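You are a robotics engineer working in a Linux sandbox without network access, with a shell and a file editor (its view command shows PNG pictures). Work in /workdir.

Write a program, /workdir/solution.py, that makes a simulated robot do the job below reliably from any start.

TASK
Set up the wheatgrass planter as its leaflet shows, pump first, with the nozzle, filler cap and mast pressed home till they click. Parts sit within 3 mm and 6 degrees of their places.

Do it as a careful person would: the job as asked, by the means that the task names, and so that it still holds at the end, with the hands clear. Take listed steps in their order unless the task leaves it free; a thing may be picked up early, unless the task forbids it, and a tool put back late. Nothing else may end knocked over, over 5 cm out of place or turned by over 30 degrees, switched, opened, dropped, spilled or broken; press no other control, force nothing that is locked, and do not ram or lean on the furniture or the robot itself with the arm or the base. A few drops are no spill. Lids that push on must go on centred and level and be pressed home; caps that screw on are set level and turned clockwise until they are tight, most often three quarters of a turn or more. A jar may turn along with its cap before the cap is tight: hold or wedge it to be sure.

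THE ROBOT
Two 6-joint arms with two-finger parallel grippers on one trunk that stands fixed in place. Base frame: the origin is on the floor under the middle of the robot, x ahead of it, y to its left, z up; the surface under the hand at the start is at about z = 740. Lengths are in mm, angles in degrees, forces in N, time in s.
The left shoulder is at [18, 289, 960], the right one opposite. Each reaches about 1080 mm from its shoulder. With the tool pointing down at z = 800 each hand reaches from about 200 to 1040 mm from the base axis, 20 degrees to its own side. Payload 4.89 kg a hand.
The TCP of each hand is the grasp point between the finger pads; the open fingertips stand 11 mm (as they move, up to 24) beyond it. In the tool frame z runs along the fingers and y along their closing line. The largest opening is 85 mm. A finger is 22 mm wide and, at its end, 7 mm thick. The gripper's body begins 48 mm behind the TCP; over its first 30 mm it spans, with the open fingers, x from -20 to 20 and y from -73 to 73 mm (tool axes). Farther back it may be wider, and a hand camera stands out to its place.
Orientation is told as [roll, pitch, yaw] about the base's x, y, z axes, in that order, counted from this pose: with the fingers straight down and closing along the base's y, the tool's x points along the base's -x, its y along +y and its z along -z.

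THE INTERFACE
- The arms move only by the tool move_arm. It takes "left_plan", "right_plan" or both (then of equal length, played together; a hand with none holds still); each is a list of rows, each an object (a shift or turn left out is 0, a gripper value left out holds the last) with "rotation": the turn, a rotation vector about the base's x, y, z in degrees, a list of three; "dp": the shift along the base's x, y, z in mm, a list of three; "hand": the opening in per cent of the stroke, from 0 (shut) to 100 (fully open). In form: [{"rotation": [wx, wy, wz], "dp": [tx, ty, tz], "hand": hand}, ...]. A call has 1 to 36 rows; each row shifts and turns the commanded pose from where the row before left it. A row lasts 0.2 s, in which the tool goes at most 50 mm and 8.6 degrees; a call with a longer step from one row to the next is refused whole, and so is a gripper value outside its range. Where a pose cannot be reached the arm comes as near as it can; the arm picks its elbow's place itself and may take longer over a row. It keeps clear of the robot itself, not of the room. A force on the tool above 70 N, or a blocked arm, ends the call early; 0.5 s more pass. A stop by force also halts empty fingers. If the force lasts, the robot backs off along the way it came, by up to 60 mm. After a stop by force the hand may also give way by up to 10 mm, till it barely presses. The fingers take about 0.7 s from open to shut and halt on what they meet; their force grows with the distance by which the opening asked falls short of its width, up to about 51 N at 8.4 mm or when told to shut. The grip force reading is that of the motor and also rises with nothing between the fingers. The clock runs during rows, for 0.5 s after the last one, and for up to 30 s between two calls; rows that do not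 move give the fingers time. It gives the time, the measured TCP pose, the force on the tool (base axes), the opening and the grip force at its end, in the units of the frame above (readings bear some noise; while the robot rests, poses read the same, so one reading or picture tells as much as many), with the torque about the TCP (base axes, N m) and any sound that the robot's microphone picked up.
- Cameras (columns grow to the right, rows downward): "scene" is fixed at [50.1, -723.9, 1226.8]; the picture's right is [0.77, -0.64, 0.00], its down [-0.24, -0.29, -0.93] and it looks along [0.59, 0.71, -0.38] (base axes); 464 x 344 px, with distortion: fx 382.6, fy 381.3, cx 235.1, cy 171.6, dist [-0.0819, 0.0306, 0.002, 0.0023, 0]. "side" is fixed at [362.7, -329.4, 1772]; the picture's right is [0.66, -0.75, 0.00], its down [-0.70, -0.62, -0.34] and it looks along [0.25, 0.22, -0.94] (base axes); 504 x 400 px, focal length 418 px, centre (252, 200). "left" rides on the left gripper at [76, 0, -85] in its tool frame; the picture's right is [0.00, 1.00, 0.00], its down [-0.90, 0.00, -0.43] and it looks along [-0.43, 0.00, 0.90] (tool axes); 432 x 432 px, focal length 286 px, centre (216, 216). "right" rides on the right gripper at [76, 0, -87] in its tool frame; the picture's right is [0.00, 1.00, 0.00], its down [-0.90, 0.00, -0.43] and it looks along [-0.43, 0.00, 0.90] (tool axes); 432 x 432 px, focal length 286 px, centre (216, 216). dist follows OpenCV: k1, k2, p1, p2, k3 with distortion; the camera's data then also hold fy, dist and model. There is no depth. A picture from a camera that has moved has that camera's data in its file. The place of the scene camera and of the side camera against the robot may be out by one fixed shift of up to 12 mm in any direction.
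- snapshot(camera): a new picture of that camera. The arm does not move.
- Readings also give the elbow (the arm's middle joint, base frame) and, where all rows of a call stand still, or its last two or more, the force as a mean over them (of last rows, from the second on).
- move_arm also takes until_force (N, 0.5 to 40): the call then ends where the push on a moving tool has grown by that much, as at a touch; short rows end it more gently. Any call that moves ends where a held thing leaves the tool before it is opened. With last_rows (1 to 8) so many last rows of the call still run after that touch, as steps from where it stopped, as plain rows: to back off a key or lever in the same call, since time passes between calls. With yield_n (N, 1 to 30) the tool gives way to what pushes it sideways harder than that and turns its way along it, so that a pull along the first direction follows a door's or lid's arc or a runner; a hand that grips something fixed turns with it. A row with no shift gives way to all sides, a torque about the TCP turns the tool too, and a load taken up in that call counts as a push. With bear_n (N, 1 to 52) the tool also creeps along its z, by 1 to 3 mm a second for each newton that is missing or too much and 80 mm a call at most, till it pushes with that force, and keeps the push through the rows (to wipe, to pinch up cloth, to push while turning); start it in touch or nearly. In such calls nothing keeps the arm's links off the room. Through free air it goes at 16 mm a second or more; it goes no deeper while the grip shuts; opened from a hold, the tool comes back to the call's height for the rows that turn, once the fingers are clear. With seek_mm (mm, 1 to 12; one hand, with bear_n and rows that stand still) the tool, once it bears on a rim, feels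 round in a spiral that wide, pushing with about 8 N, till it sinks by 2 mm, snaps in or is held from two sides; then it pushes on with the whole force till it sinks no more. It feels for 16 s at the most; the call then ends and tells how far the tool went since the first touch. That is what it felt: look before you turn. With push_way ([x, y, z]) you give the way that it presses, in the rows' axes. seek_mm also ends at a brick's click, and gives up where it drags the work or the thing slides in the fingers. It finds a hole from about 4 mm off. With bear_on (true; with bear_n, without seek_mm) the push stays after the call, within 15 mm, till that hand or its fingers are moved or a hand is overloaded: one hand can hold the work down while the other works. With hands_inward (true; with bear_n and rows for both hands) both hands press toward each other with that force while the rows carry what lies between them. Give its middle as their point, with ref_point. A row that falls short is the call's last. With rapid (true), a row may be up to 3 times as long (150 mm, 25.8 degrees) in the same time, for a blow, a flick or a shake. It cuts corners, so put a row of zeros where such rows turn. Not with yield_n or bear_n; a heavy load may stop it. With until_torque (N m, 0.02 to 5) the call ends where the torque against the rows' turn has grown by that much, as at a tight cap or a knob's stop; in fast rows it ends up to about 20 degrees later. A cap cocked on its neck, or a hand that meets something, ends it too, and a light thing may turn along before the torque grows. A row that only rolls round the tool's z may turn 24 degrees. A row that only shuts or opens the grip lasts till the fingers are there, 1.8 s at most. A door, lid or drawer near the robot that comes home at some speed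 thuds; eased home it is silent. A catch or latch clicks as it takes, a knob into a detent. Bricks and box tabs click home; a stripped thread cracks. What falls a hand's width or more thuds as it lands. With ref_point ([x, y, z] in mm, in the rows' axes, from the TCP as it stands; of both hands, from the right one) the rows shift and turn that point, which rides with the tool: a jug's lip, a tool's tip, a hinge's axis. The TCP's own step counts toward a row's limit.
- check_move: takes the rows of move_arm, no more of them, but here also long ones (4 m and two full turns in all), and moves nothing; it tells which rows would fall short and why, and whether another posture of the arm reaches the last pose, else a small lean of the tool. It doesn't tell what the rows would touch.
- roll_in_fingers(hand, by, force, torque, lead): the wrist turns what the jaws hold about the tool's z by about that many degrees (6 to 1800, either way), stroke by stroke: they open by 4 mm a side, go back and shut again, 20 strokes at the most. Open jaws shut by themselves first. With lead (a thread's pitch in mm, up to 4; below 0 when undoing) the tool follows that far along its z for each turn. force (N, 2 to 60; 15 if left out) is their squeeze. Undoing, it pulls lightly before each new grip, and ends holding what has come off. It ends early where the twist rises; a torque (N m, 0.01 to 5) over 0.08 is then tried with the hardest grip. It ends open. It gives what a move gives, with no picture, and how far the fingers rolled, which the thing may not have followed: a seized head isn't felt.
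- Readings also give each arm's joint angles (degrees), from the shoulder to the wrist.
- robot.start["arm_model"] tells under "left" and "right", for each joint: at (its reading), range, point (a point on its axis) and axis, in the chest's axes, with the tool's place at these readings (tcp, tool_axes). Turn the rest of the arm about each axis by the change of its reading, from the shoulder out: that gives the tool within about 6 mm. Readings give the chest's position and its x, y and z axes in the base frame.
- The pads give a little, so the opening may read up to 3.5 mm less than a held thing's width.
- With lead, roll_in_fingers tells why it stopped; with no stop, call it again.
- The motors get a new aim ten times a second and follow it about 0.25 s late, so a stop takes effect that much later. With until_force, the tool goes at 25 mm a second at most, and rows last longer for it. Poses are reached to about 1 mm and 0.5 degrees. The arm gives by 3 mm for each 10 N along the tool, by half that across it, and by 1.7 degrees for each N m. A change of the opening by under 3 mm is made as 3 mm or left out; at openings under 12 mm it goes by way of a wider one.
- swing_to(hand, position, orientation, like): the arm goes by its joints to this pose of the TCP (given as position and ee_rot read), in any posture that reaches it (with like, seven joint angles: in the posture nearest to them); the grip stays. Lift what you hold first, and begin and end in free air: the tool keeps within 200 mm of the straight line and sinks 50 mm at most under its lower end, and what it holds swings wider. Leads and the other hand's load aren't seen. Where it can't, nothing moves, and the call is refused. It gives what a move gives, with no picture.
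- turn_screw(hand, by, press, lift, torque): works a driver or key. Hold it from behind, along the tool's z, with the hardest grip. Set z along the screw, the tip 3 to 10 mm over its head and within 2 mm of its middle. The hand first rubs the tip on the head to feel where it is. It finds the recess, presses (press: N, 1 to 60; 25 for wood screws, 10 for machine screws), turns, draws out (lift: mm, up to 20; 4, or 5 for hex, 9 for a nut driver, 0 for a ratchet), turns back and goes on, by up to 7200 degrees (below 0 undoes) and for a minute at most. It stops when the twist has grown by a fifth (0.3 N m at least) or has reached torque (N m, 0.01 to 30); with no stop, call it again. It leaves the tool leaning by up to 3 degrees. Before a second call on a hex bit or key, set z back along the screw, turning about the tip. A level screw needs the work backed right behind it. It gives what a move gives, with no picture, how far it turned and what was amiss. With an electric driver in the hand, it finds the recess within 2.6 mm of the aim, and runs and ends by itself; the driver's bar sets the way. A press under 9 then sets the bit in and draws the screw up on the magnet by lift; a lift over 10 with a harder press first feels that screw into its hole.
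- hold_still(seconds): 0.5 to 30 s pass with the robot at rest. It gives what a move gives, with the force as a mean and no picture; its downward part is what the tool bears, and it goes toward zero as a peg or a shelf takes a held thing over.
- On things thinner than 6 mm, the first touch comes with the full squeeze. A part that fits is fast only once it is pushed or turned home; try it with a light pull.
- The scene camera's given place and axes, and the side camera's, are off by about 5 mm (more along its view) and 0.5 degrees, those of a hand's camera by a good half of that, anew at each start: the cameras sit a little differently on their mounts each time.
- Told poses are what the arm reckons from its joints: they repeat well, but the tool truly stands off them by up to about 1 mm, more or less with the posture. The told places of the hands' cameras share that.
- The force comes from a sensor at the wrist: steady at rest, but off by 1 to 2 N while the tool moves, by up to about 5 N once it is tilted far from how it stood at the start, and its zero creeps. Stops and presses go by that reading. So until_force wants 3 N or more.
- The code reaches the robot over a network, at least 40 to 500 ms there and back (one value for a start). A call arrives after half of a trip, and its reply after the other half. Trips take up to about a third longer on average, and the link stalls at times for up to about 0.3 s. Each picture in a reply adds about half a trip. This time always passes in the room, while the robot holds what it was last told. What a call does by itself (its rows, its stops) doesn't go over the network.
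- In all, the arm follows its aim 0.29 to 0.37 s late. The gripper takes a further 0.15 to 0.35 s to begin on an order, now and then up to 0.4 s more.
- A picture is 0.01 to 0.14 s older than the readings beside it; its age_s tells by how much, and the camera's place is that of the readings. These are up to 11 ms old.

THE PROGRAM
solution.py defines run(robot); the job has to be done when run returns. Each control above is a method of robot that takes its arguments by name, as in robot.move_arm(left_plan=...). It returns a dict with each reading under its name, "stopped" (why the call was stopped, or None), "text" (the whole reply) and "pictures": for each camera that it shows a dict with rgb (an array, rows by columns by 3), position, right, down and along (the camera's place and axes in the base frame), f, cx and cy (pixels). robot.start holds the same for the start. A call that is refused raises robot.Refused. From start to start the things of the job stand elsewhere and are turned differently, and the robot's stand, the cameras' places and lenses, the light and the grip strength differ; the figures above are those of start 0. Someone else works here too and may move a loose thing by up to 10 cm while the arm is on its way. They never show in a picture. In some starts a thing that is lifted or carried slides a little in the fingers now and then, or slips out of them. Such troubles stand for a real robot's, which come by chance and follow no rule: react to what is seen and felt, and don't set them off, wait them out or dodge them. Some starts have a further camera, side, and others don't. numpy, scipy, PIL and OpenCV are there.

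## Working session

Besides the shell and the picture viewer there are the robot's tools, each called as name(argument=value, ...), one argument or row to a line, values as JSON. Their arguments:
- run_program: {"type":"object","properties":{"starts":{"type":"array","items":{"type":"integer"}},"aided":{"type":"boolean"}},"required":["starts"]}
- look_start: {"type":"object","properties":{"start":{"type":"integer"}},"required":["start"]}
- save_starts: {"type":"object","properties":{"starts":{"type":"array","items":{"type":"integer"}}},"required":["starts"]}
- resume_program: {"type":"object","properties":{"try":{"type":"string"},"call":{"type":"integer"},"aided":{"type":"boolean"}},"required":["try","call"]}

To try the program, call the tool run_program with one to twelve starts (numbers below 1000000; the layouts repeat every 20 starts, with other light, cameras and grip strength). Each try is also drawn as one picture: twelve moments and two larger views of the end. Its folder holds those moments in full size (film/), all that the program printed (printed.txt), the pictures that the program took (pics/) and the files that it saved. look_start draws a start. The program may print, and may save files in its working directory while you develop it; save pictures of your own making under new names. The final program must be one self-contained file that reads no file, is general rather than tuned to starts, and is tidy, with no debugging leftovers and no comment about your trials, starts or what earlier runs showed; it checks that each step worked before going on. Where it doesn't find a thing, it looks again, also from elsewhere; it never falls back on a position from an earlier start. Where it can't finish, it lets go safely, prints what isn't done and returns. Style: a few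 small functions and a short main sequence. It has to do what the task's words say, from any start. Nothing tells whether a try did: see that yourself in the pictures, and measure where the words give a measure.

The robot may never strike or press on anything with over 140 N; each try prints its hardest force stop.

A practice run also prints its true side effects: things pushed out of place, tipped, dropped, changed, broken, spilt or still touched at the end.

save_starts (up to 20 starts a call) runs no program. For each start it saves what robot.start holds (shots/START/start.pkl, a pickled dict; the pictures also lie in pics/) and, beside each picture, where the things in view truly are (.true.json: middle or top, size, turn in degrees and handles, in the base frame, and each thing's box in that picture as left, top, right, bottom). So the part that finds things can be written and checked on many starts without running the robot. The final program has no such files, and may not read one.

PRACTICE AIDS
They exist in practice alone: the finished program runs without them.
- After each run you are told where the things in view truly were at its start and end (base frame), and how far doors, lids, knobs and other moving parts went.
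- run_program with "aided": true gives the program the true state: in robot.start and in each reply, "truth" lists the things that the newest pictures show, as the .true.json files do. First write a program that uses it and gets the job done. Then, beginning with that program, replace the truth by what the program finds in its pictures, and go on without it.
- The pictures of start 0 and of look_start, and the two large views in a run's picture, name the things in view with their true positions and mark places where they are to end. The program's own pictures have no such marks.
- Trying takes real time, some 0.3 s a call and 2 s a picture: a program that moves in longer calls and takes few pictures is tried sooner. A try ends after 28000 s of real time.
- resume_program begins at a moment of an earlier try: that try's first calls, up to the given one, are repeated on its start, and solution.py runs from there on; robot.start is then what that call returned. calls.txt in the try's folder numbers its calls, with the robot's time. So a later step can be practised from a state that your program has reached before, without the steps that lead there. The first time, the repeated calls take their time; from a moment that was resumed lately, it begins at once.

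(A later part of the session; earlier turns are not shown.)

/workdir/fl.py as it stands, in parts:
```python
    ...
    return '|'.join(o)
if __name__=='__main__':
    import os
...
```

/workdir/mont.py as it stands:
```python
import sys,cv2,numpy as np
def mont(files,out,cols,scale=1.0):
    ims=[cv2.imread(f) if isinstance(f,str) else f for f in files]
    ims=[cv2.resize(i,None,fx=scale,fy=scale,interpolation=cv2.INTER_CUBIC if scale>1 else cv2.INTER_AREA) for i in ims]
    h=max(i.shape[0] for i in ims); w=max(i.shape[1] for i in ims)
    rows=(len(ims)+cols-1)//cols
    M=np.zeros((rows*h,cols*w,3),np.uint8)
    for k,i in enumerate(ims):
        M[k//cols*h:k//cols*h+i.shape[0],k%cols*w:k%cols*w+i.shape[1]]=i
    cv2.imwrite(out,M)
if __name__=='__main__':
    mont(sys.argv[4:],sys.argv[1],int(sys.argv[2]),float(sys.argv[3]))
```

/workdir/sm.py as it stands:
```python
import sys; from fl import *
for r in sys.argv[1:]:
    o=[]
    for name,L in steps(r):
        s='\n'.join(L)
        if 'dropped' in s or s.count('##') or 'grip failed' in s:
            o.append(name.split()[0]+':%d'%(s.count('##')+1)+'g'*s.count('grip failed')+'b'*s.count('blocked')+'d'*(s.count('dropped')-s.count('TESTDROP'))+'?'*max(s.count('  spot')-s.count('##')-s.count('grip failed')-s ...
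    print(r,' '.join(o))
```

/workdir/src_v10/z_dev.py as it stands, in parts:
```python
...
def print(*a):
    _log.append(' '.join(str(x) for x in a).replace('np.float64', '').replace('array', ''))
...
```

run_program(
  starts=[50,52,53,54,60,61,62,63,64,65,66,67],
  aided=false,
)

```text
start 50: the program ran to its end; ended at 747 s after 331 calls; force stops 0; side effects: none; picture: runs/034_start50/film.png
truly, at the start (base frame, mm): black water pump middle [639.0, -109.0, 759.0], turned -38.0 degrees; teal planter deck middle [790.0, 150.0, 755.0], turned -90.0 degrees; black net pot middle [407.0, 106.0, 761.0], turned -52.0 degrees; brown seed pod middle [482.0, 152.0, 764.0], turned -164.0 degrees; clear dome middle [817.0, 329.0, 757.0], turned -165.0 degrees; black net pot middle [502.0, 35.0, 761.0], turned -163.0 degrees; brown seed pod middle [766.0, -32.0, 764.0], turned -83.0 degrees; clear dome middle [572.0, 397.0, 757.0], turned -174.0 degrees; black net pot middle [433.0, -152.0, 761.0], turned -100.0 degrees; brown seed pod middle [704.0, -26.0, 764.0], turned 65.0 degrees; clear dome middle [564.0, 328.0, 757.0], turned -88.0 degrees; black net pot middle [733.0, -167.0, 761.0], turned -118.0 degrees; brown seed pod middle [552.0, -136.0, 764.0], turned -80.0 degrees; clear dome middle [454.0, 370.0, 757.0], turned -18.0 degrees; red level float middle [648.0, -54.0, 767.0], turned -146.0 degrees; white lamp hood middle [870.0, 436.0, 750.0], turned -176.0 degrees
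truly, at the end (base frame, mm): black water pump middle [601.0, 151.0, 764.0], turned -90.0 degrees; teal planter deck middle [626.0, 150.0, 817.0], turned -90.0 degrees; black net pot middle [640.0, 246.0, 801.0], turned -53.0 degrees; brown seed pod middle [640.0, 246.0, 807.0], turned -165.0 degrees; clear dome middle [639.0, 119.0, 830.0], turned 135.0 degrees; black net pot middle [640.0, 182.0, 801.0], turned -163.0 degrees; brown seed pod middle [639.0, 119.0, 807.0], turned -83.0 degrees; clear dome middle [639.0, 246.0, 830.0], turned 155.0 degrees; black net pot middle [640.0, 118.0, 801.0], turned -101.0 degrees; brown seed pod middle [639.0, 183.0, 807.0], turned 85.0 degrees; clear dome middle [638.0, 55.0, 830.0], turned -18.0 degrees; black net pot middle [639.0, 55.0, 801.0], turned -28.0 degrees; brown seed pod middle [638.0, 55.0, 807.0], turned -80.0 degrees; clear dome middle [640.0, 183.0, 830.0], turned -63.0 degrees; red level float middle [594.0, 87.0, 799.0], turned 144.0 degrees; white lamp hood middle [661.0, 150.0, 920.0], turned -90.0 degrees
  seated 1.00 [-0.1 -0.1]
The planter is set up. | calls 331 real 2038 s

start 52: the program ran to its end; ended at 819 s after 370 calls; force stops 0; side effects: none; picture: runs/034_start52/film.png
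truly, at the start (base frame, mm): black water pump middle [895.0, -187.0, 759.0], turned -40.0 degrees; teal planter deck middle [784.0, 94.0, 755.0], turned -89.0 degrees; black net pot middle [429.0, -220.0, 761.0], turned 83.0 degrees; brown seed pod middle [701.0, -253.0, 764.0], turned -152.0 degrees; clear dome middle [618.0, 311.0, 757.0], turned -40.0 degrees; black net pot middle [467.0, 138.0, 761.0], turned -36.0 degrees; brown seed pod middle [746.0, -166.0, 764.0], turned -34.0 degrees; clear dome middle [476.0, 288.0, 757.0], turned 73.0 degrees; black net pot middle [830.0, -169.0, 761.0], turned 171.0 degrees; brown seed pod middle [512.0, -82.0, 764.0], turned -119.0 degrees; clear dome middle [518.0, 45.0, 757.0], turned -45.0 degrees; black net pot middle [440.0, -32.0, 761.0], turned 64.0 degrees; brown seed pod middle [519.0, -274.0, 764.0], turned -131.0 degrees; clear dome middle [431.0, 398.0, 757.0], turned -6.0 degrees; red level float middle [639.0, -228.0, 767.0], turned 31.0 degrees; white lamp hood middle [818.0, 392.0, 750.0], turned 179.0 degrees
truly, at the end (base frame, mm): black water pump middle [602.0, 101.0, 764.0], turned 90.0 degrees; teal planter deck middle [626.0, 100.0, 817.0], turned -90.0 degrees; black net pot middle [640.0, 4.0, 801.0], turned 83.0 degrees; brown seed pod middle [639.0, 68.0, 807.0], turned -43.0 degrees; clear dome middle [638.0, 133.0, 830.0], turned -15.0 degrees; black net pot middle [640.0, 196.0, 801.0], turned -36.0 degrees; brown seed pod middle [638.0, 132.0, 807.0], turned -33.0 degrees; clear dome middle [639.0, 68.0, 830.0], turned 118.0 degrees; black net pot middle [640.0, 68.0, 801.0], turned 171.0 degrees; brown seed pod middle [641.0, 197.0, 807.0], turned -119.0 degrees; clear dome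 middle [640.0, 3.0, 830.0], turned -45.0 degrees; black net pot middle [639.0, 132.0, 801.0], turned 64.0 degrees; brown seed pod middle [641.0, 4.0, 807.0], turned -112.0 degrees; clear dome middle [641.0, 196.0, 830.0], turned -126.0 degrees; red level float middle [595.0, 37.0, 799.0], turned 120.0 degrees; white lamp hood middle [661.0, 101.0, 920.0], turned -91.0 degrees
  seated 0.91 [1.  0.5]
The planter is set up. | calls 370 real 2113 s

start 53: the program ran to its end; ended at 772 s after 342 calls; force stops 0; side effects: none; picture: runs/034_start53/film.png
truly, at the start (base frame, mm): black water pump middle [707.0, -203.0, 759.0], turned -112.0 degrees; teal planter deck middle [799.0, 79.0, 755.0], turned -93.0 degrees; black net pot middle [661.0, -115.0, 761.0], turned -19.0 degrees; brown seed pod middle [813.0, -109.0, 764.0], turned 120.0 degrees; clear dome middle [394.0, 270.0, 757.0], turned -77.0 degrees; black net pot middle [481.0, 6.0, 761.0], turned 160.0 degrees; brown seed pod middle [443.0, -64.0, 764.0], turned -153.0 degrees; clear dome middle [418.0, 100.0, 757.0], turned -83.0 degrees; black net pot middle [487.0, 83.0, 761.0], turned 80.0 degrees; brown seed pod middle [729.0, -131.0, 764.0], turned 162.0 degrees; clear dome middle [574.0, 292.0, 757.0], turned -135.0 degrees; black net pot middle [583.0, -118.0, 761.0], turned 128.0 degrees; brown seed pod middle [806.0, -261.0, 764.0], turned -114.0 degrees; clear dome middle [523.0, 393.0, 757.0], turned 2.0 degrees; red level float middle [799.0, -170.0, 767.0], turned 74.0 degrees; white lamp hood middle [887.0, 320.0, 750.0], turned 179.0 degrees
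truly, at the end (base frame, mm): black water pump middle [601.0, 101.0, 764.0], turned -90.0 degrees; teal planter deck middle [626.0, 100.0, 817.0], turned -90.0 degrees; black net pot middle [639.0, 68.0, 801.0], turned 31.0 degrees; brown seed pod middle [640.0, 131.0, 807.0], turned 70.0 degrees; clear dome middle [639.0, 69.0, 830.0], turned -107.0 degrees; black net pot middle [639.0, 131.0, 801.0], turned 109.0 degrees; brown seed pod middle [641.0, 196.0, 807.0], turned -153.0 degrees; clear dome middle [639.0, 4.0, 830.0], turned -83.0 degrees; black net pot middle [640.0, 196.0, 801.0], turned 80.0 degrees; brown seed pod middle [640.0, 69.0, 807.0], turned 162.0 degrees; clear dome middle [639.0, 131.0, 830.0], turned -65.0 degrees; black net pot middle [639.0, 4.0, 801.0], turned 88.0 degrees; brown seed pod middle [639.0, 4.0, 807.0], turned -24.0 degrees; clear dome middle [640.0, 196.0, 830.0], turned -58.0 degrees; red level float middle [594.0, 37.0, 799.0], turned 74.0 degrees; white lamp hood middle [661.0, 100.0, 920.0], turned -89.0 degrees
  seated 1.00 [ 0.5 -0.7]
The planter is set up. | calls 342 real 2006 s

start 54: the program ran to its end; ended at 1272 s after 554 calls; force stops 0; side effects: none; picture: runs/034_start54/film.png
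truly, at the start (base frame, mm): black water pump middle [1008.0, -220.0, 759.0], turned 53.0 degrees; teal planter deck middle [828.0, 105.0, 755.0], turned -91.0 degrees; black net pot middle [519.0, 182.0, 761.0], turned 83.0 degrees; brown seed pod middle [616.0, -99.0, 764.0], turned 8.0 degrees; clear dome middle [426.0, 142.0, 757.0], turned -62.0 degrees; black net pot middle [480.0, -95.0, 761.0], turned 144.0 degrees; brown seed pod middle [570.0, -266.0, 764.0], turned -16.0 degrees; clear dome middle [804.0, 340.0, 757.0], turned -88.0 degrees; black net pot middle [566.0, -27.0, 761.0], turned -112.0 degrees; brown seed pod middle [788.0, -207.0, 764.0], turned 66.0 degrees; clear dome middle [844.0, 278.0, 757.0], turned 2.0 degrees; black net pot middle [588.0, -199.0, 761.0], turned -2.0 degrees; brown seed pod middle [888.0, -107.0, 764.0], turned -122.0 degrees; clear dome middle [431.0, 283.0, 757.0], turned 103.0 degrees; red level float middle [695.0, -190.0, 767.0], turned 90.0 degrees; white lamp hood middle [957.0, 377.0, 750.0], turned 175.0 degrees
truly, at the end (base frame, mm): black water pump middle [650.0, 98.0, 764.0], turned 90.0 degrees; teal planter deck middle [674.0, 98.0, 817.0], turned -90.0 degrees; black net pot middle [687.0, 194.0, 801.0], turned 82.0 degrees; brown seed pod middle [688.0, 193.0, 807.0], turned -43.0 degrees; clear dome middle [689.0, 2.0, 830.0], turned -58.0 degrees; black net pot middle [688.0, 65.0, 801.0], turned 145.0 degrees; brown seed pod middle [688.0, 2.0, 807.0], turned 14.0 degrees; clear dome middle [687.0, 194.0, 830.0], turned -57.0 degrees; black net pot middle [688.0, 130.0, 801.0], turned -112.0 degrees; brown seed pod middle [688.0, 66.0, 807.0], turned 64.0 degrees; clear dome middle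 [688.0, 65.0, 830.0], turned 2.0 degrees; black net pot middle [689.0, 2.0, 801.0], turned 69.0 degrees; brown seed pod middle [688.0, 130.0, 807.0], turned -119.0 degrees; clear dome middle [688.0, 130.0, 830.0], turned 48.0 degrees; red level float middle [642.0, 34.0, 799.0], turned 108.0 degrees; white lamp hood middle [709.0, 98.0, 920.0], turned -89.0 degrees
  seated 0.99 [0.6 0.3]
The planter is set up. | calls 554 real 2673 s

start 60: the program ran to its end; ended at 1029 s after 420 calls; force stops 0; side effects: none; picture: runs/034_start60/film.png
truly, at the start (base frame, mm): black water pump middle [916.0, -300.0, 759.0], turned 27.0 degrees; teal planter deck middle [785.0, 3.0, 755.0], turned -89.0 degrees; black net pot middle [468.0, 34.0, 761.0], turned 0.0 degrees; brown seed pod middle [779.0, -173.0, 764.0], turned -129.0 degrees; clear dome middle [474.0, -30.0, 757.0], turned -103.0 degrees; black net pot middle [445.0, -251.0, 761.0], turned 84.0 degrees; brown seed pod middle [453.0, -172.0, 764.0], turned 107.0 degrees; clear dome middle [611.0, 272.0, 757.0], turned -12.0 degrees; black net pot middle [537.0, -279.0, 761.0], turned -142.0 degrees; brown seed pod middle [634.0, -190.0, 764.0], turned 69.0 degrees; clear dome middle [462.0, 144.0, 757.0], turned 100.0 degrees; black net pot middle [736.0, -244.0, 761.0], turned 17.0 degrees; brown seed pod middle [740.0, -310.0, 764.0], turned -84.0 degrees; clear dome middle [565.0, 199.0, 757.0], turned -98.0 degrees; red level float middle [677.0, -279.0, 767.0], turned -80.0 degrees; white lamp hood middle [794.0, 298.0, 750.0], turned -180.0 degrees
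truly, at the end (base frame, mm): black water pump middle [602.0, -1.0, 764.0], turned -90.0 degrees; teal planter deck middle [626.0, -1.0, 817.0], turned -90.0 degrees; black net pot middle [640.0, 95.0, 801.0], turned 59.0 degrees; brown seed pod middle [640.0, 31.0, 807.0], turned -130.0 degrees; clear dome middle [639.0, -97.0, 830.0], turned -104.0 degrees; black net pot middle [640.0, -34.0, 801.0], turned 82.0 degrees; brown seed pod middle [641.0, 96.0, 807.0], turned 106.0 degrees; clear dome middle [641.0, 96.0, 830.0], turned -49.0 degrees; black net pot middle [640.0, -98.0, 801.0], turned -143.0 degrees; brown seed pod middle [639.0, -34.0, 807.0], turned 158.0 degrees; clear dome middle [639.0, -34.0, 830.0], turned 70.0 degrees; black net pot middle [639.0, 30.0, 801.0], turned 16.0 degrees; brown seed pod middle [639.0, -97.0, 807.0], turned -84.0 degrees; clear dome middle [640.0, 31.0, 830.0], turned 27.0 degrees; red level float middle [595.0, -64.0, 799.0], turned -128.0 degrees; white lamp hood middle [661.0, 0.0, 920.0], turned -90.0 degrees
  seated 1.00 [0.4 0.5]
The planter is set up. | calls 420 real 2452 s

start 61: the program ran to its end; ended at 825 s after 329 calls; force stops 0; side effects: none; picture: runs/034_start61/film.png
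truly, at the start (base frame, mm): black water pump middle [838.0, -163.0, 759.0], turned -121.0 degrees; teal planter deck middle [791.0, 48.0, 755.0], turned -96.0 degrees; black net pot middle [467.0, -2.0, 761.0], turned -3.0 degrees; brown seed pod middle [856.0, -240.0, 764.0], turned -101.0 degrees; clear dome middle [365.0, 220.0, 757.0], turned -108.0 degrees; black net pot middle [382.0, -26.0, 761.0], turned 130.0 degrees; brown seed pod middle [658.0, -186.0, 764.0], turned 69.0 degrees; clear dome middle [453.0, 86.0, 757.0], turned 86.0 degrees; black net pot middle [393.0, -263.0, 761.0], turned -44.0 degrees; brown seed pod middle [657.0, -273.0, 764.0], turned -47.0 degrees; clear dome middle [597.0, 284.0, 757.0], turned -65.0 degrees; black net pot middle [537.0, -247.0, 761.0], turned -44.0 degrees; brown seed pod middle [438.0, -168.0, 764.0], turned -89.0 degrees; clear dome middle [820.0, 237.0, 757.0], turned 111.0 degrees; red level float middle [581.0, -173.0, 767.0], turned 53.0 degrees; white lamp hood middle [870.0, 350.0, 750.0], turned -180.0 degrees
truly, at the end (base frame, mm): black water pump middle [601.0, 51.0, 764.0], turned -90.0 degrees; teal planter deck middle [626.0, 51.0, 817.0], turned -90.0 degrees; black net pot middle [641.0, 146.0, 801.0], turned -3.0 degrees; brown seed pod middle [640.0, 19.0, 807.0], turned -91.0 degrees; clear dome middle [639.0, 18.0, 830.0], turned -152.0 degrees; black net pot middle [640.0, 82.0, 801.0], turned 129.0 degrees; brown seed pod middle [640.0, 82.0, 807.0], turned 68.0 degrees; clear dome middle [640.0, -46.0, 830.0], turned 85.0 degrees; black net pot middle [640.0, -45.0, 801.0], turned -45.0 degrees; brown seed pod middle [639.0, -44.0, 807.0], turned 42.0 degrees; clear dome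 middle [640.0, 146.0, 830.0], turned -5.0 degrees; black net pot middle [640.0, 18.0, 801.0], turned -13.0 degrees; brown seed pod middle [642.0, 147.0, 807.0], turned -89.0 degrees; clear dome middle [640.0, 82.0, 830.0], turned 126.0 degrees; red level float middle [595.0, -14.0, 799.0], turned 52.0 degrees; white lamp hood middle [661.0, 50.0, 920.0], turned -90.0 degrees
  seated 0.91 [0.6 0.8]
The planter is set up. | calls 329 real 2065 s

start 62: the program ran to its end; ended at 737 s after 334 calls; force stops 0; side effects: none; picture: runs/034_start62/film.png
truly, at the start (base frame, mm): black water pump middle [720.0, -200.0, 759.0], turned -148.0 degrees; teal planter deck middle [789.0, -19.0, 755.0], turned -91.0 degrees; black net pot middle [505.0, -151.0, 761.0], turned -74.0 degrees; brown seed pod middle [808.0, -200.0, 764.0], turned -28.0 degrees; clear dome middle [684.0, 309.0, 757.0], turned -46.0 degrees; black net pot middle [585.0, -207.0, 761.0], turned -92.0 degrees; brown seed pod middle [454.0, -213.0, 764.0], turned 112.0 degrees; clear dome middle [705.0, 200.0, 757.0], turned -99.0 degrees; black net pot middle [503.0, 35.0, 761.0], turned 166.0 degrees; brown seed pod middle [647.0, -215.0, 764.0], turned -130.0 degrees; clear dome middle [622.0, 216.0, 757.0], turned -67.0 degrees; black net pot middle [462.0, -42.0, 761.0], turned 88.0 degrees; brown seed pod middle [401.0, -194.0, 764.0], turned 6.0 degrees; clear dome middle [534.0, 253.0, 757.0], turned 24.0 degrees; red level float middle [573.0, -279.0, 767.0], turned -60.0 degrees; white lamp hood middle [870.0, 314.0, 750.0], turned 164.0 degrees
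truly, at the end (base frame, mm): black water pump middle [602.0, 1.0, 764.0], turned -90.0 degrees; teal planter deck middle [626.0, 0.0, 817.0], turned -90.0 degrees; black net pot middle [639.0, -32.0, 801.0], turned -76.0 degrees; brown seed pod middle [639.0, 32.0, 807.0], turned -29.0 degrees; clear dome middle [640.0, 96.0, 830.0], turned -107.0 degrees; black net pot middle [639.0, -96.0, 801.0], turned -132.0 degrees; brown seed pod middle [639.0, -31.0, 807.0], turned 113.0 degrees; clear dome middle [638.0, -97.0, 830.0], turned -109.0 degrees; black net pot middle [640.0, 96.0, 801.0], turned 163.0 degrees; brown seed pod middle [640.0, -96.0, 807.0], turned -70.0 degrees; clear dome middle [639.0, -32.0, 830.0], turned -42.0 degrees; black net pot middle [639.0, 31.0, 801.0], turned 77.0 degrees; brown seed pod middle [639.0, 96.0, 807.0], turned 4.0 degrees; clear dome middle [639.0, 31.0, 830.0], turned -21.0 degrees; red level float middle [594.0, -63.0, 799.0], turned -60.0 degrees; white lamp hood middle [661.0, 0.0, 920.0], turned -90.0 degrees
  seated 0.92 [1.6 0.6]
The planter is set up. | calls 334 real 1941 s

start 63: the program ran to its end; ended at 768 s after 331 calls; force stops 0; side effects: none; picture: runs/034_start63/film.png
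truly, at the start (base frame, mm): black water pump middle [894.0, -188.0, 759.0], turned -82.0 degrees; teal planter deck middle [796.0, 75.0, 755.0], turned -95.0 degrees; black net pot middle [482.0, -113.0, 761.0], turned 103.0 degrees; brown seed pod middle [558.0, -184.0, 764.0], turned 12.0 degrees; clear dome middle [404.0, 217.0, 757.0], turned 5.0 degrees; black net pot middle [427.0, 10.0, 761.0], turned 165.0 degrees; brown seed pod middle [526.0, 39.0, 764.0], turned 146.0 degrees; clear dome middle [449.0, 414.0, 757.0], turned 162.0 degrees; black net pot middle [754.0, -122.0, 761.0], turned 116.0 degrees; brown seed pod middle [528.0, -47.0, 764.0], turned 146.0 degrees; clear dome middle [470.0, 247.0, 757.0], turned 20.0 degrees; black net pot middle [648.0, -175.0, 761.0], turned 169.0 degrees; brown seed pod middle [843.0, -138.0, 764.0], turned 147.0 degrees; clear dome middle [549.0, 343.0, 757.0], turned 28.0 degrees; red level float middle [571.0, -130.0, 767.0], turned 143.0 degrees; white lamp hood middle [805.0, 397.0, 750.0], turned -180.0 degrees
truly, at the end (base frame, mm): black water pump middle [601.0, 101.0, 764.0], turned -90.0 degrees; teal planter deck middle [626.0, 101.0, 817.0], turned -90.0 degrees; black net pot middle [639.0, 132.0, 801.0], turned 103.0 degrees; brown seed pod middle [638.0, 5.0, 807.0], turned -48.0 degrees; clear dome middle [640.0, 4.0, 830.0], turned 5.0 degrees; black net pot middle [639.0, 197.0, 801.0], turned 166.0 degrees; brown seed pod middle [640.0, 197.0, 807.0], turned 146.0 degrees; clear dome middle [640.0, 198.0, 830.0], turned 117.0 degrees; black net pot middle [639.0, 69.0, 801.0], turned 118.0 degrees; brown seed pod middle [639.0, 132.0, 807.0], turned 127.0 degrees; clear dome middle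 [639.0, 69.0, 830.0], turned -10.0 degrees; black net pot middle [639.0, 5.0, 801.0], turned 169.0 degrees; brown seed pod middle [639.0, 69.0, 807.0], turned 148.0 degrees; clear dome middle [639.0, 132.0, 830.0], turned 73.0 degrees; red level float middle [595.0, 37.0, 799.0], turned 143.0 degrees; white lamp hood middle [661.0, 101.0, 920.0], turned -90.0 degrees
  seated 0.95 [1.  0.5]
The planter is set up. | calls 331 real 2020 s

start 64: the program ran to its end; ended at 1101 s after 413 calls; force stops 0; side effects: none; picture: runs/034_start64/film.png
truly, at the start (base frame, mm): black water pump middle [572.0, -144.0, 759.0], turned -13.0 degrees; teal planter deck middle [737.0, 38.0, 755.0], turned -91.0 degrees; black net pot middle [498.0, -172.0, 761.0], turned 15.0 degrees; brown seed pod middle [494.0, -260.0, 764.0], turned 144.0 degrees; clear dome middle [356.0, 241.0, 757.0], turned -148.0 degrees; black net pot middle [584.0, -223.0, 761.0], turned 31.0 degrees; brown seed pod middle [570.0, -290.0, 764.0], turned 60.0 degrees; clear dome middle [595.0, 325.0, 757.0], turned -12.0 degrees; black net pot middle [867.0, -282.0, 761.0], turned -7.0 degrees; brown seed pod middle [739.0, -176.0, 764.0], turned -24.0 degrees; clear dome middle [446.0, 61.0, 757.0], turned 0.0 degrees; black net pot middle [307.0, -81.0, 761.0], turned -154.0 degrees; brown seed pod middle [629.0, -134.0, 764.0], turned -99.0 degrees; clear dome middle [576.0, 239.0, 757.0], turned -172.0 degrees; red level float middle [749.0, -309.0, 767.0], turned -3.0 degrees; white lamp hood middle [870.0, 375.0, 750.0], turned -147.0 degrees
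truly, at the end (base frame, mm): black water pump middle [551.0, 51.0, 764.0], turned -90.0 degrees; teal planter deck middle [576.0, 49.0, 817.0], turned -90.0 degrees; black net pot middle [590.0, 82.0, 801.0], turned -6.0 degrees; brown seed pod middle [590.0, 18.0, 807.0], turned -167.0 degrees; clear dome middle [589.0, 17.0, 830.0], turned -118.0 degrees; black net pot middle [590.0, 17.0, 801.0], turned -9.0 degrees; brown seed pod middle [590.0, -46.0, 807.0], turned 156.0 degrees; clear dome middle [589.0, 82.0, 830.0], turned -138.0 degrees; black net pot middle [591.0, -47.0, 801.0], turned -39.0 degrees; brown seed pod middle [590.0, 146.0, 807.0], turned -76.0 degrees; clear dome middle [590.0, -47.0, 830.0], turned -1.0 degrees; black net pot middle [590.0, 145.0, 801.0], turned -154.0 degrees; brown seed pod middle [589.0, 82.0, 807.0], turned -49.0 degrees; clear dome middle [589.0, 145.0, 830.0], turned 98.0 degrees; red level float middle [544.0, -15.0, 799.0], turned 86.0 degrees; white lamp hood middle [611.0, 50.0, 920.0], turned -90.0 degrees
  seated 1.00 [ 0.3 -0.7]
The planter is set up. | calls 413 real 2446 s

start 65: the program ran to its end; ended at 809 s after 346 calls; force stops 0; side effects: none; picture: runs/034_start65/film.png
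truly, at the start (base frame, mm): black water pump middle [788.0, -97.0, 759.0], turned 125.0 degrees; teal planter deck middle [782.0, 84.0, 755.0], turned -90.0 degrees; black net pot middle [753.0, -185.0, 761.0], turned 176.0 degrees; brown seed pod middle [514.0, 92.0, 764.0], turned 53.0 degrees; clear dome middle [560.0, 365.0, 757.0], turned -48.0 degrees; black net pot middle [574.0, -102.0, 761.0], turned -107.0 degrees; brown seed pod middle [375.0, 60.0, 764.0], turned -48.0 degrees; clear dome middle [428.0, 125.0, 757.0], turned 126.0 degrees; black net pot middle [823.0, -166.0, 761.0], turned -106.0 degrees; brown seed pod middle [636.0, -92.0, 764.0], turned -102.0 degrees; clear dome middle [462.0, 378.0, 757.0], turned 124.0 degrees; black net pot middle [402.0, -128.0, 761.0], turned 68.0 degrees; brown seed pod middle [841.0, -271.0, 764.0], turned 118.0 degrees; clear dome middle [510.0, 176.0, 757.0], turned 145.0 degrees; red level float middle [682.0, -174.0, 767.0], turned -162.0 degrees; white lamp hood middle [821.0, 396.0, 750.0], turned -174.0 degrees
truly, at the end (base frame, mm): black water pump middle [602.0, 101.0, 764.0], turned 90.0 degrees; teal planter deck middle [626.0, 101.0, 817.0], turned -90.0 degrees; black net pot middle [639.0, 4.0, 801.0], turned 175.0 degrees; brown seed pod middle [639.0, 196.0, 807.0], turned 53.0 degrees; clear dome middle [638.0, 131.0, 830.0], turned -3.0 degrees; black net pot middle [639.0, 196.0, 801.0], turned -157.0 degrees; brown seed pod middle [639.0, 132.0, 807.0], turned -47.0 degrees; clear dome middle [639.0, 3.0, 830.0], turned 127.0 degrees; black net pot middle [640.0, 68.0, 801.0], turned -105.0 degrees; brown seed pod middle [640.0, 69.0, 807.0], turned 169.0 degrees; clear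 dome middle [639.0, 197.0, 830.0], turned 65.0 degrees; black net pot middle [639.0, 132.0, 801.0], turned 68.0 degrees; brown seed pod middle [639.0, 3.0, 807.0], turned -152.0 degrees; clear dome middle [639.0, 67.0, 830.0], turned -169.0 degrees; red level float middle [594.0, 36.0, 799.0], turned -162.0 degrees; white lamp hood middle [661.0, 100.0, 920.0], turned -90.0 degrees
  seated 0.99 [0.1 0.6]
The planter is set up. | calls 346 real 2172 s

start 66: the program ran to its end; ended at 885 s after 403 calls; force stops 0; side effects: none; picture: runs/034_start66/film.png
truly, at the start (base frame, mm): black water pump middle [500.0, -143.0, 759.0], turned -35.0 degrees; teal planter deck middle [734.0, 77.0, 755.0], turned -91.0 degrees; black net pot middle [435.0, 54.0, 761.0], turned -70.0 degrees; brown seed pod middle [470.0, -11.0, 764.0], turned -15.0 degrees; clear dome middle [544.0, 268.0, 757.0], turned 45.0 degrees; black net pot middle [846.0, -324.0, 761.0], turned 94.0 degrees; brown seed pod middle [635.0, -303.0, 764.0], turned 95.0 degrees; clear dome middle [415.0, 259.0, 757.0], turned 78.0 degrees; black net pot middle [668.0, -158.0, 761.0], turned 104.0 degrees; brown seed pod middle [833.0, -240.0, 764.0], turned 98.0 degrees; clear dome middle [417.0, 334.0, 757.0], turned 46.0 degrees; black net pot middle [722.0, -255.0, 761.0], turned -134.0 degrees; brown seed pod middle [608.0, -256.0, 764.0], turned 79.0 degrees; clear dome middle [446.0, 121.0, 757.0], turned 3.0 degrees; red level float middle [563.0, -208.0, 767.0], turned 162.0 degrees; white lamp hood middle [872.0, 350.0, 750.0], turned -3.0 degrees
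truly, at the end (base frame, mm): black water pump middle [551.0, 51.0, 764.0], turned -90.0 degrees; teal planter deck middle [576.0, 51.0, 817.0], turned -90.0 degrees; black net pot middle [590.0, 83.0, 801.0], turned -20.0 degrees; brown seed pod middle [590.0, 147.0, 807.0], turned -44.0 degrees; clear dome middle [590.0, 82.0, 830.0], turned 25.0 degrees; black net pot middle [589.0, -45.0, 801.0], turned 83.0 degrees; brown seed pod middle [588.0, -45.0, 807.0], turned -174.0 degrees; clear dome middle [589.0, 18.0, 830.0], turned 62.0 degrees; black net pot middle [591.0, 148.0, 801.0], turned -37.0 degrees; brown seed pod middle [590.0, 82.0, 807.0], turned 108.0 degrees; clear dome middle [590.0, 147.0, 830.0], turned 0.0 degrees; black net pot middle [589.0, 18.0, 801.0], turned -148.0 degrees; brown seed pod middle [590.0, 18.0, 807.0], turned 87.0 degrees; clear dome middle [589.0, -45.0, 830.0], turned 12.0 degrees; red level float middle [543.0, -12.0, 799.0], turned 162.0 degrees; white lamp hood middle [611.0, 50.0, 920.0], turned -90.0 degrees
  seated 0.99 [ 0.5 -0.1]
The planter is set up. | calls 403 real 2183 s

start 67: the program did not end by itself; ended at 8799 s after 5707 calls; force stops 0; side effects: wg pot2 is still touched; picture: runs/034_start67/film.png
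truly, at the start (base frame, mm): black water pump middle [508.0, -164.0, 759.0], turned -11.0 degrees; teal planter deck middle [735.0, 97.0, 755.0], turned -88.0 degrees; black net pot middle [474.0, -81.0, 761.0], turned -105.0 degrees; brown seed pod middle [351.0, -96.0, 764.0], turned -37.0 degrees; clear dome middle [431.0, 161.0, 757.0], turned 136.0 degrees; black net pot middle [730.0, -194.0, 761.0], turned -54.0 degrees; brown seed pod middle [756.0, -80.0, 764.0], turned 124.0 degrees; clear dome middle [759.0, 311.0, 757.0], turned 179.0 degrees; black net pot middle [423.0, 21.0, 761.0], turned -85.0 degrees; brown seed pod middle [428.0, -243.0, 764.0], turned 114.0 degrees; clear dome middle [454.0, 362.0, 757.0], turned -21.0 degrees; black net pot middle [572.0, -120.0, 761.0], turned 76.0 degrees; brown seed pod middle [845.0, -205.0, 764.0], turned 45.0 degrees; clear dome middle [410.0, 275.0, 757.0], turned 76.0 degrees; red level float middle [588.0, -180.0, 767.0], turned -98.0 degrees; white lamp hood middle [755.0, 397.0, 750.0], turned -180.0 degrees
truly, at the end (base frame, mm): black water pump middle [553.0, 87.0, 764.0], turned 92.0 degrees; teal planter deck middle [577.0, 87.0, 817.0], turned -89.0 degrees; black net pot middle [723.0, 127.0, 761.0], turned -113.0 degrees; brown seed pod middle [351.0, -96.0, 764.0], turned -37.0 degrees; clear dome middle [431.0, 161.0, 757.0], turned 136.0 degrees; black net pot middle [594.0, -8.0, 801.0], turned -23.0 degrees; brown seed pod middle [756.0, -80.0, 764.0], turned 124.0 degrees; clear dome middle [759.0, 311.0, 757.0], turned 179.0 degrees; black net pot middle [594.0, 54.0, 836.0], turned -78.0 degrees; brown seed pod middle [428.0, -243.0, 764.0], turned 114.0 degrees; clear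 dome middle [454.0, 362.0, 757.0], turned -21.0 degrees; black net pot middle [593.0, 54.0, 801.0], turned 136.0 degrees; brown seed pod middle [845.0, -205.0, 764.0], turned 45.0 degrees; clear dome middle [410.0, 275.0, 757.0], turned 76.0 degrees; red level float middle [588.0, -180.0, 767.0], turned -98.0 degrees; white lamp hood middle [755.0, 397.0, 750.0], turned -180.0 degrees
```

```bash
cd /workdir; ls runs/034_start67 | head; ls runs/034_start67/pics | wc -l; wc runs/034_start67/*.txt; sed -n 60,200p runs/034_start67/calls.txt | cut -c1-200
```

```text
calls.txt
film
film.png
pics
printed.txt
solution.py
2276
  5707  22828 129611 runs/034_start67/calls.txt
     0      0      0 runs/034_start67/printed.txt
  5707  22828 129611 total
60 179.8 s move_arm
61 186.5 s move_arm
62 186.9 s snapshot
63 189.6 s move_arm
64 191.8 s move_arm
65 193.6 s move_arm
66 195.4 s move_arm
67 197.2 s move_arm
68 198.6 s move_arm
69 200.7 s move_arm
70 202.6 s move_arm
71 203.9 s move_arm
72 204.3 s snapshot
73 206.0 s move_arm
74 210.8 s move_arm
75 217.1 s move_arm
76 217.5 s snapshot
77 219.1 s move_arm
78 221.7 s move_arm
79 223.6 s move_arm
80 228.3 s move_arm
81 228.7 s snapshot
82 230.9 s move_arm
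83 233.4 s move_arm
84 235.0 s move_arm
85 236.8 s move_arm
86 237.2 s snapshot
87 239.5 s move_arm
88 242.9 s move_arm
89 247.2 s move_arm
90 257.1 s move_arm
91 257.4 s snapshot
92 259.0 s move_arm
93 261.0 s move_arm
94 262.6 s move_arm
95 268.0 s move_arm
96 268.3 s snapshot
97 270.4 s move_arm
98 273.9 s move_arm
99 275.6 s move_arm
100 277.4 s move_arm
101 277.8 s snapshot
102 282.5 s move_arm
103 288.0 s move_arm
104 288.4 s snapshot
105 290.0 s move_arm
106 292.0 s move_arm
107 293.6 s move_arm
108 298.3 s move_arm
109 298.7 s snapshot
110 300.8 s move_arm
111 302.5 s move_arm
112 306.7 s move_arm
113 307.0 s snapshot
114 310.1 s move_arm
115 310.4 s snapshot
116 315.0 s move_arm
117 315.4 s snapshot
118 318.1 s move_arm
119 318.4 s snapshot
120 322.2 s move_arm
121 322.6 s snapshot
122 325.7 s move_arm
123 326.1 s snapshot
124 329.6 s move_arm
125 330.0 s snapshot
126 332.7 s move_arm
127 333.1 s snapshot
128 337.1 s move_arm
129 340.9 s move_arm
130 341.3 s snapshot
131 343.9 s move_arm
132 344.3 s snapshot
133 346.9 s move_arm
134 347.3 s snapshot
135 349.9 s move_arm
136 350.3 s snapshot
137 353.5 s move_arm
138 354.0 s snapshot
139 357.8 s move_arm
140 360.7 s move_arm
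141 361.1 s snapshot
142 363.7 s move_arm
143 364.1 s snapshot
144 366.7 s move_arm
145 367.1 s snapshot
146 369.7 s move_arm
147 370.1 s snapshot
148 373.4 s move_arm
149 373.7 s snapshot
150 392.5 s move_arm
151 392.9 s snapshot
152 395.5 s move_arm
153 395.9 s snapshot
154 398.5 s move_arm
155 398.9 s snapshot
156 401.6 s move_arm
157 402.0 s snapshot
158 405.2 s move_arm
159 405.7 s snapshot
160 409.5 s move_arm
161 413.6 s move_arm
162 413.9 s snapshot
163 416.5 s move_arm
164 416.9 s snapshot
165 419.5 s move_arm
166 419.9 s snapshot
167 422.5 s move_arm
168 422.9 s snapshot
169 426.1 s move_arm
170 426.5 s snapshot
171 451.5 s move_arm
172 451.9 s check_move
173 457.8 s move_arm
174 458.2 s snapshot
175 463.7 s move_arm
176 464.0 s snapshot
177 466.7 s move_arm
178 467.1 s snapshot
179 471.4 s move_arm
180 471.7 s snapshot
181 475.0 s move_arm
182 475.4 s snapshot
183 479.3 s move_arm
184 479.6 s snapshot
185 482.8 s move_arm
186 483.2 s snapshot
187 487.4 s move_arm
188 490.0 s move_arm
189 490.4 s snapshot
190 493.0 s move_arm
191 493.4 s snapshot
192 496.0 s move_arm
193 496.3 s snapshot
194 499.0 s move_arm
195 499.4 s snapshot
196 502.6 s move_arm
197 503.0 s snapshot
198 506.2 s move_arm
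199 509.8 s move_arm
200 510.2 s snapshot
```

View /workdir/runs/034_start67/film.png

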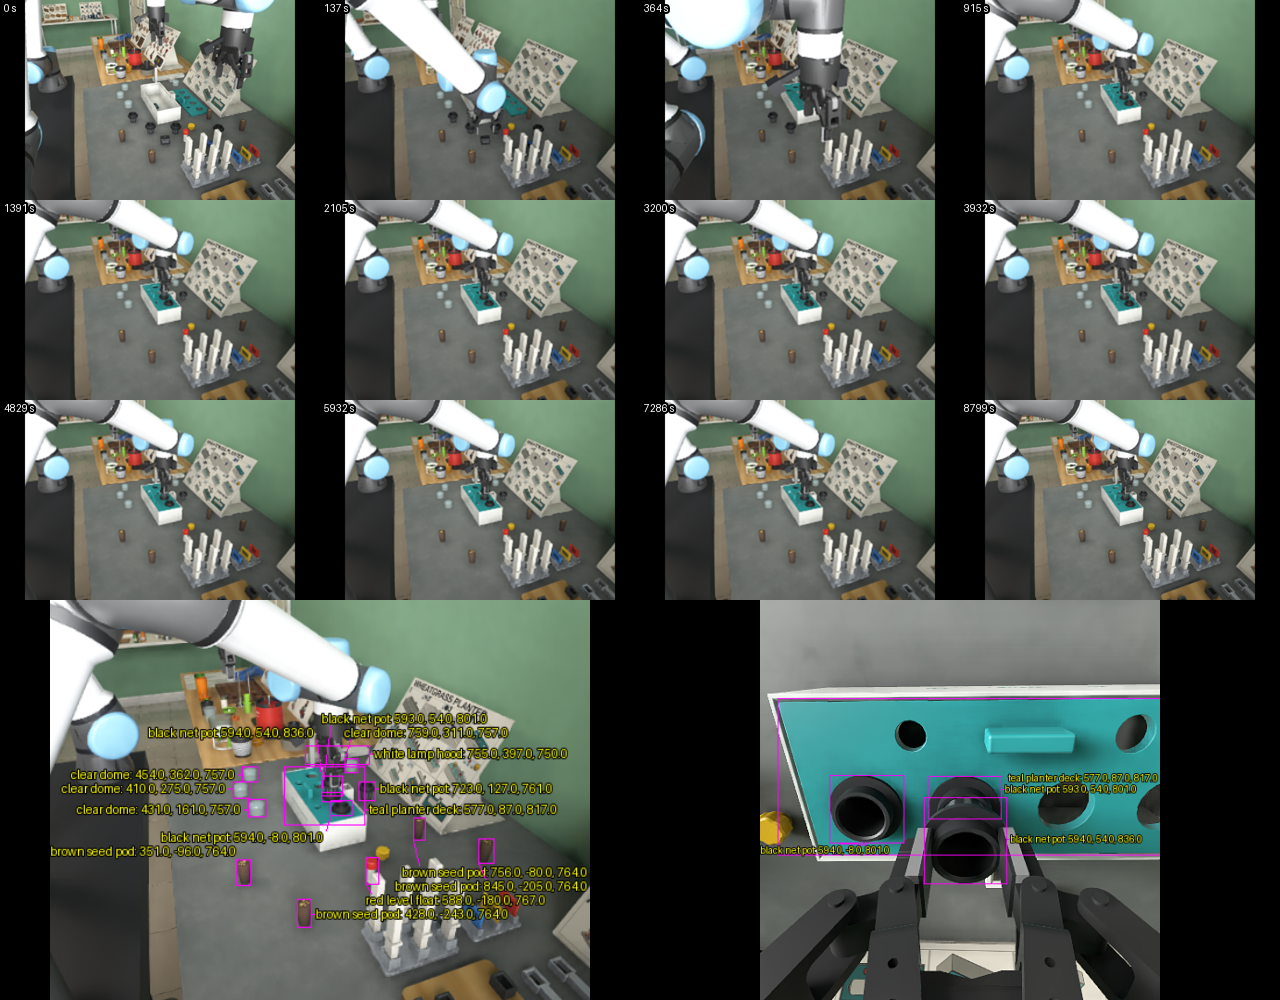

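```bash
cd /workdir; ls runs/034_start67/pics | sed -n 1,100p | tr '\n' ' '; cat dev.py; cat runs/034_start67/pics/*109*.json | head -40
```

```text
000_left.json 000_left.png 000_right.json 000_right.png 000_scene.json 000_scene.png 000_side.json 000_side.png 004_left.json 004_left.png 006_left.json 006_left.png 009_left.json 009_left.png 011_left.json 011_left.png 014_left.json 014_left.png 017_left.json 017_left.png 020_left.json 020_left.png 023_left.json 023_left.png 026_left.json 026_left.png 035_right.json 035_right.png 038_right.json 038_right.png 040_right.json 040_right.png 043_right.json 043_right.png 045_right.json 045_right.png 048_right.json 048_right.png 051_right.json 051_right.png 054_right.json 054_right.png 057_right.json 057_right.png 060_right.json 060_right.png 066_right.json 066_right.png 072_right.json 072_right.png 076_right.json 076_right.png 082_right.json 082_right.png 094_right.json 094_right.png 099_left.json 099_left.png 1000_right.json 1000_right.png 1006_right.json 1006_right.png 1013_right.json 1013_right.png 1019_right.json 1019_right.png 1025_right.json 1025_right.png 1032_right.json 1032_right.png 1038_right.json 1038_right.png 1042_right.json 1042_right.png 1044_right.json 1044_right.png 1046_right.json 1046_right.png 104_left.json 104_left.png 1051_right.json 1051_right.png 1057_right.json 1057_right.png 1063_right.json 1063_right.png 1069_right.json 1069_right.png 1075_right.json 1075_right.png 1081_right.json 1081_right.png 1087_right.json 1087_right.png 1094_right.json 1094_right.png 1100_right.json 1100_right.png 1106_right.json 1106_right.png import glob,json,sys,time,os,numpy as np,cv2
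from mont import mont
src=''.join(open(f).read() for f in sorted(glob.glob('/workdir/src/[a-y]_*.py')))
note=print
exec(compile(src,'solution','exec'))
def pic(f):
    f=f.replace('.png','').replace('.json','')
    c=json.load(open(f+'.json')); c['rgb']=cv2.imread(f+'.png')[:,:,::-1].copy(); return c
def handpose(p,r):
    m=pose(p); m[:3,:3]=Rotation.from_euler('xyz',r,degrees=True).as_matrix(); return m
def view_of(f,w=85,mount=np.zeros(6)):
    c=pic(f); h='left' if 'left' in f else 'right'
    A=np.stack([c['right'],c['down'],c['along']],1)
    B=np.stack([[0,1,0],[.9,0,.43]/np.hypot(.9,.43),[.43,0,-.9]/np.hypot(.9,.43)],1)
    H=np.eye(4); H[:3,:3]=Rotation.from_matrix(A@B.T).as_matrix(); H[:3,3]=np.array(c['position'])-H[:3,:3]@[-76,0,86]
    v=View(c,H,w,mount); v.rgb=c['rgb']; v.name=f; return v
def draw(v,items=(),s=2,box=None,mask=True,reach=None):
    im=cv2.resize(v.rgb[:,:,::-1],None,fx=s,fy=s,interpolation=cv2.INTER_CUBIC)
    if mask:
        cs,_=cv2.findContours(cv2.resize(v.free,None,fx=s,fy=s,interpolation=cv2.INTER_NEAREST),cv2.RETR_LIST,cv2.CHAIN_APPROX_SIMPLE); cv2.drawContours(im,cs,-1,(0,255,255),1)
    for shape,at in items:
        sh=placed(shape,at)
        P=v.project(outline(sh,np.zeros((1,3)),v)[1])
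        for u,w in P*s:
            if abs(u)<5000 and abs(w)<5000: cv2.circle(im,(int(u),int(w)),1,(0,0,255),-1)
        if reach:
            for u,w in edges(sh,v,reach)[1]*s: cv2.circle(im,(int(u),int(w)),1,(0,255,0),-1)
    if box is not None: im=im[max(box[1],0)*s:box[3]*s,max(box[0],0)*s:box[2]*s]
    return im
import pickle
class Run:
    def __init__(s,d):
        s.d=d=glob.glob(f'/workdir/runs/{d}*')[0]; s.calls=json.load(open(d+'/calls.json')); s.p=pickle.load(open(d+'/views.pkl','rb')); s.V={v['n']:v for v in s.p['views']}
    def view(s,n):
        m=s.V[n]; c=pic([f for f in sorted(glob.glob(s.d+'/pics/*.png'),key=lambda f:int(os.path.basename(f).split('_')[0])) if '/000_' not in f][list(s.V).index(n)]); v=View(c,m['hand'],m['opening'],s.p['mounts'][m['side']]); v.rgb=c['rgb']; v.parts=pickle.loads(m['room']); v.truth=s.calls[n-1].get('truth'); v.n=n; return v
def helds(R):
    log=open(R.d+'/log.txt').read().split('\n'); out=[]; name=None; names=[]
    for l in log:
        if l[:1].isalpha() and '(' in l: name=l.split()[0]
        names.append(name)
    for c in R.calls:
        if c['name']=='snapshot' and c['log']+1<len(log) and 'HELD' in log[c['log']+1]:
            out.append((names[c['log']],c['n'],np.array(eval(log[c['log']+1][7:]))))
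    return out
def tagged(R,tag):
    """call numbers of the snapshots whose next log line contains tag"""
    log=open(R.d+'/log.txt').read().split('\n')
    return [c['n'] for c in R.calls if c['name']=='snapshot' and c['log']+1<len(log) and tag in log[c['log']+1]]
def crop(v,point,items=(),r=60,s=2,**k):
    x,y=np.clip(v.project(np.asarray(point,float)).astype(int),r,432-r); return draw(v,items,s,(x-r,y-r,x+r,y+r),mask=False,**k)
def nearest_part(v,name):
    return min([at for n,at in v.parts if n==name],key=lambda at:apart(at,v.hand))
{"position": [512.4, 63.8, 958.9], "right": [-0.0022, 1.0, 0.0023], "down": [0.9096, 0.001, 0.4156], "along": [0.4156, 0.0031, -0.9096], "f": 286.0, "cx": 216.0, "cy": 216.0, "age_s": 0.028}{"position": [641.1, 3.1, 905.4], "right": [-0.0019, 1.0, -0.0014], "down": [0.9042, 0.0023, 0.4272], "along": [0.4272, -0.0005, -0.9042], "f": 286.0, "cx": 216.0, "cy": 216.0, "age_s": 0.034}{"position": [512.8, 55.9, 958.0], "right": [-0.0193, 0.9999, -0.0043], "down": [0.9052, 0.0193, 0.4247], "along": [0.4247, 0.0042, -0.9053], "f": 286.0, "cx": 216.0, "cy": 216.0, "age_s": 0.049}
```

```bash
cd /workdir; for r in runs/034_start{50,52,53,54,60,61,62,63,64,65,66}; do echo $r $(grep -c 'dropped at' $r/log.txt) drops; grep 'dropped at' -B14 $r/log.txt | grep -E '^[a-z]+ \(' | tail -3 | tr '\n' ' '; grep -E '^  seated 0\.[0-5]' $r/log.txt | tr '\n' ' '; echo; done; python3 sm.py 034_start{50,52,53,54,60,61,62,63,64,65,66} | cut -c1-200
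```

```text
runs/034_start50 0 drops
  seated 0.58   seated 0.59   seated 0.51 
runs/034_start52 1 drops
deck (0, 0, 62)   seated 0.57 [-1.8  0.1]   seated 0.48   seated 0.47   seated 0.51   seated 0.5 
runs/034_start53 0 drops
  seated 0.33   seated 0.34   seated 0.39   seated 0.51   seated 0.55 [-1.1 -0.8] 
runs/034_start54 0 drops
  seated 0.33   seated 0.35   seated 0.35   seated 0.36 
runs/034_start60 3 drops
float (-32, -64, 32) mast (69, 0, 36) mast (69, 0, 36)   seated 0.5   seated 0.5   seated 0.46   seated 0.43 
runs/034_start61 0 drops
  seated 0.48   seated 0.48   seated 0.47   seated 0.42 
runs/034_start62 0 drops
  seated 0.57   seated 0.56   seated 0.56   seated 0.51 
runs/034_start63 0 drops
  seated 0.46   seated 0.47   seated 0.41   seated 0.45 
runs/034_start64 2 drops
pod (14, 32, 43) dome (14, -32, 73)   seated 0.49   seated 0.54   seated 0.45   seated 0.45 
runs/034_start65 0 drops
  seated 0.45   seated 0.42   seated 0.46   seated 0.42 
runs/034_start66 2 drops
pot (14, 32, 40) pot (14, 96, 40) pot (14, 96, 40)   seated 0.54   seated 0.48   seated 0.45   seated 0.48   seated 0.28 [-1.3 -0.6]   seated 0.52 [-0.8 -0.3] 
034_start50 
034_start52 pump:2 deck:2d
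034_start53 hood:2
034_start54 pump:8???
034_start60 float:4d mast:3dd
034_start61 
034_start62 
034_start63 
034_start64 pod:2d pod:2? dome:2d dome:4
034_start65 
034_start66 pot:2d pot:4d
```

```bash
cd /workdir; export OMP_NUM_THREADS=1 OPENBLAS_NUM_THREADS=1; cat > t36.py <<'E'
from dev import *
d='runs/034_start67'
F=[f for f in sorted(glob.glob(d+'/pics/*.png'),key=lambda f:int(os.path.basename(f).split('_')[0])) if '/000_' not in f]
N=[int(l.split()[0]) for l in open(d+'/calls.txt') if 'snapshot' in l]
M=dict(zip(N,F))
if __name__=='__main__':
    ims=[]
    for n in map(int,sys.argv[1:]):
        im=cv2.resize(cv2.imread(M[n]),(320,320)); cv2.putText(im,str(n),(5,20),0,.7,(0,255,255),2); ims.append(im)
    while len(ims)%4: ims.append(ims[0]*0)
    cv2.imwrite('v/a.png',np.vstack([np.hstack(ims[i:i+4]) for i in range(0,len(ims),4)]))
    print([n for n in N if 60<n<420])
E
python3 t36.py 86 91 96 101 104 109 113 115 117 119 174 176; awk '{print $1,$4}' runs/034_start67/calls.txt | awk '$1>200 && $1<520{printf "%s", ($2=="snapshot"?"("$1")":($2=="check_move"?"c":"."))}'
```

```text
[62, 72, 76, 81, 86, 91, 96, 101, 104, 109, 113, 115, 117, 119, 121, 123, 125, 127, 130, 132, 134, 136, 138, 141, 143, 145, 147, 149, 151, 153, 155, 157, 159, 162, 164, 166, 168, 170, 174, 176, 178, 180, 182, 184, 186, 189, 191, 193, 195, 197, 200, 202, 204, 206, 208, 211, 213, 215, 217, 219, 222, 224, 226, 228, 230, 235, 240, 245, 251, 257, 263, 269, 275, 281, 287, 293, 299, 305, 311, 317, 321, 323, 325, 330, 336, 342, 348, 354, 360, 366, 372, 378, 384, 390, 396, 402, 406, 408, 414, 416, 419]
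.(202).(204).(206).(208)..(211).(213).(215).(217).(219)..(222).(224).(226).(228).(230)....(235)....(240)....(245).....(251).....(257).....(263).....(269).....(275).....(281).....(287).....(293).....(299).....(305).....(311).....(317)...(321).(323).(325)....(330).....(336).....(342).....(348).....(354).....(360).....(366).....(372).....(378).....(384).....(390).....(396).....(402)...(406).(408).....(414).(416)..(419)....(424)....(429).....(435).....(441).....(447).....(453).....(459).....(465).....(471).....(477).....(483).....(489).....(495).....(501)...(505).(507).(509)....(514).....
```

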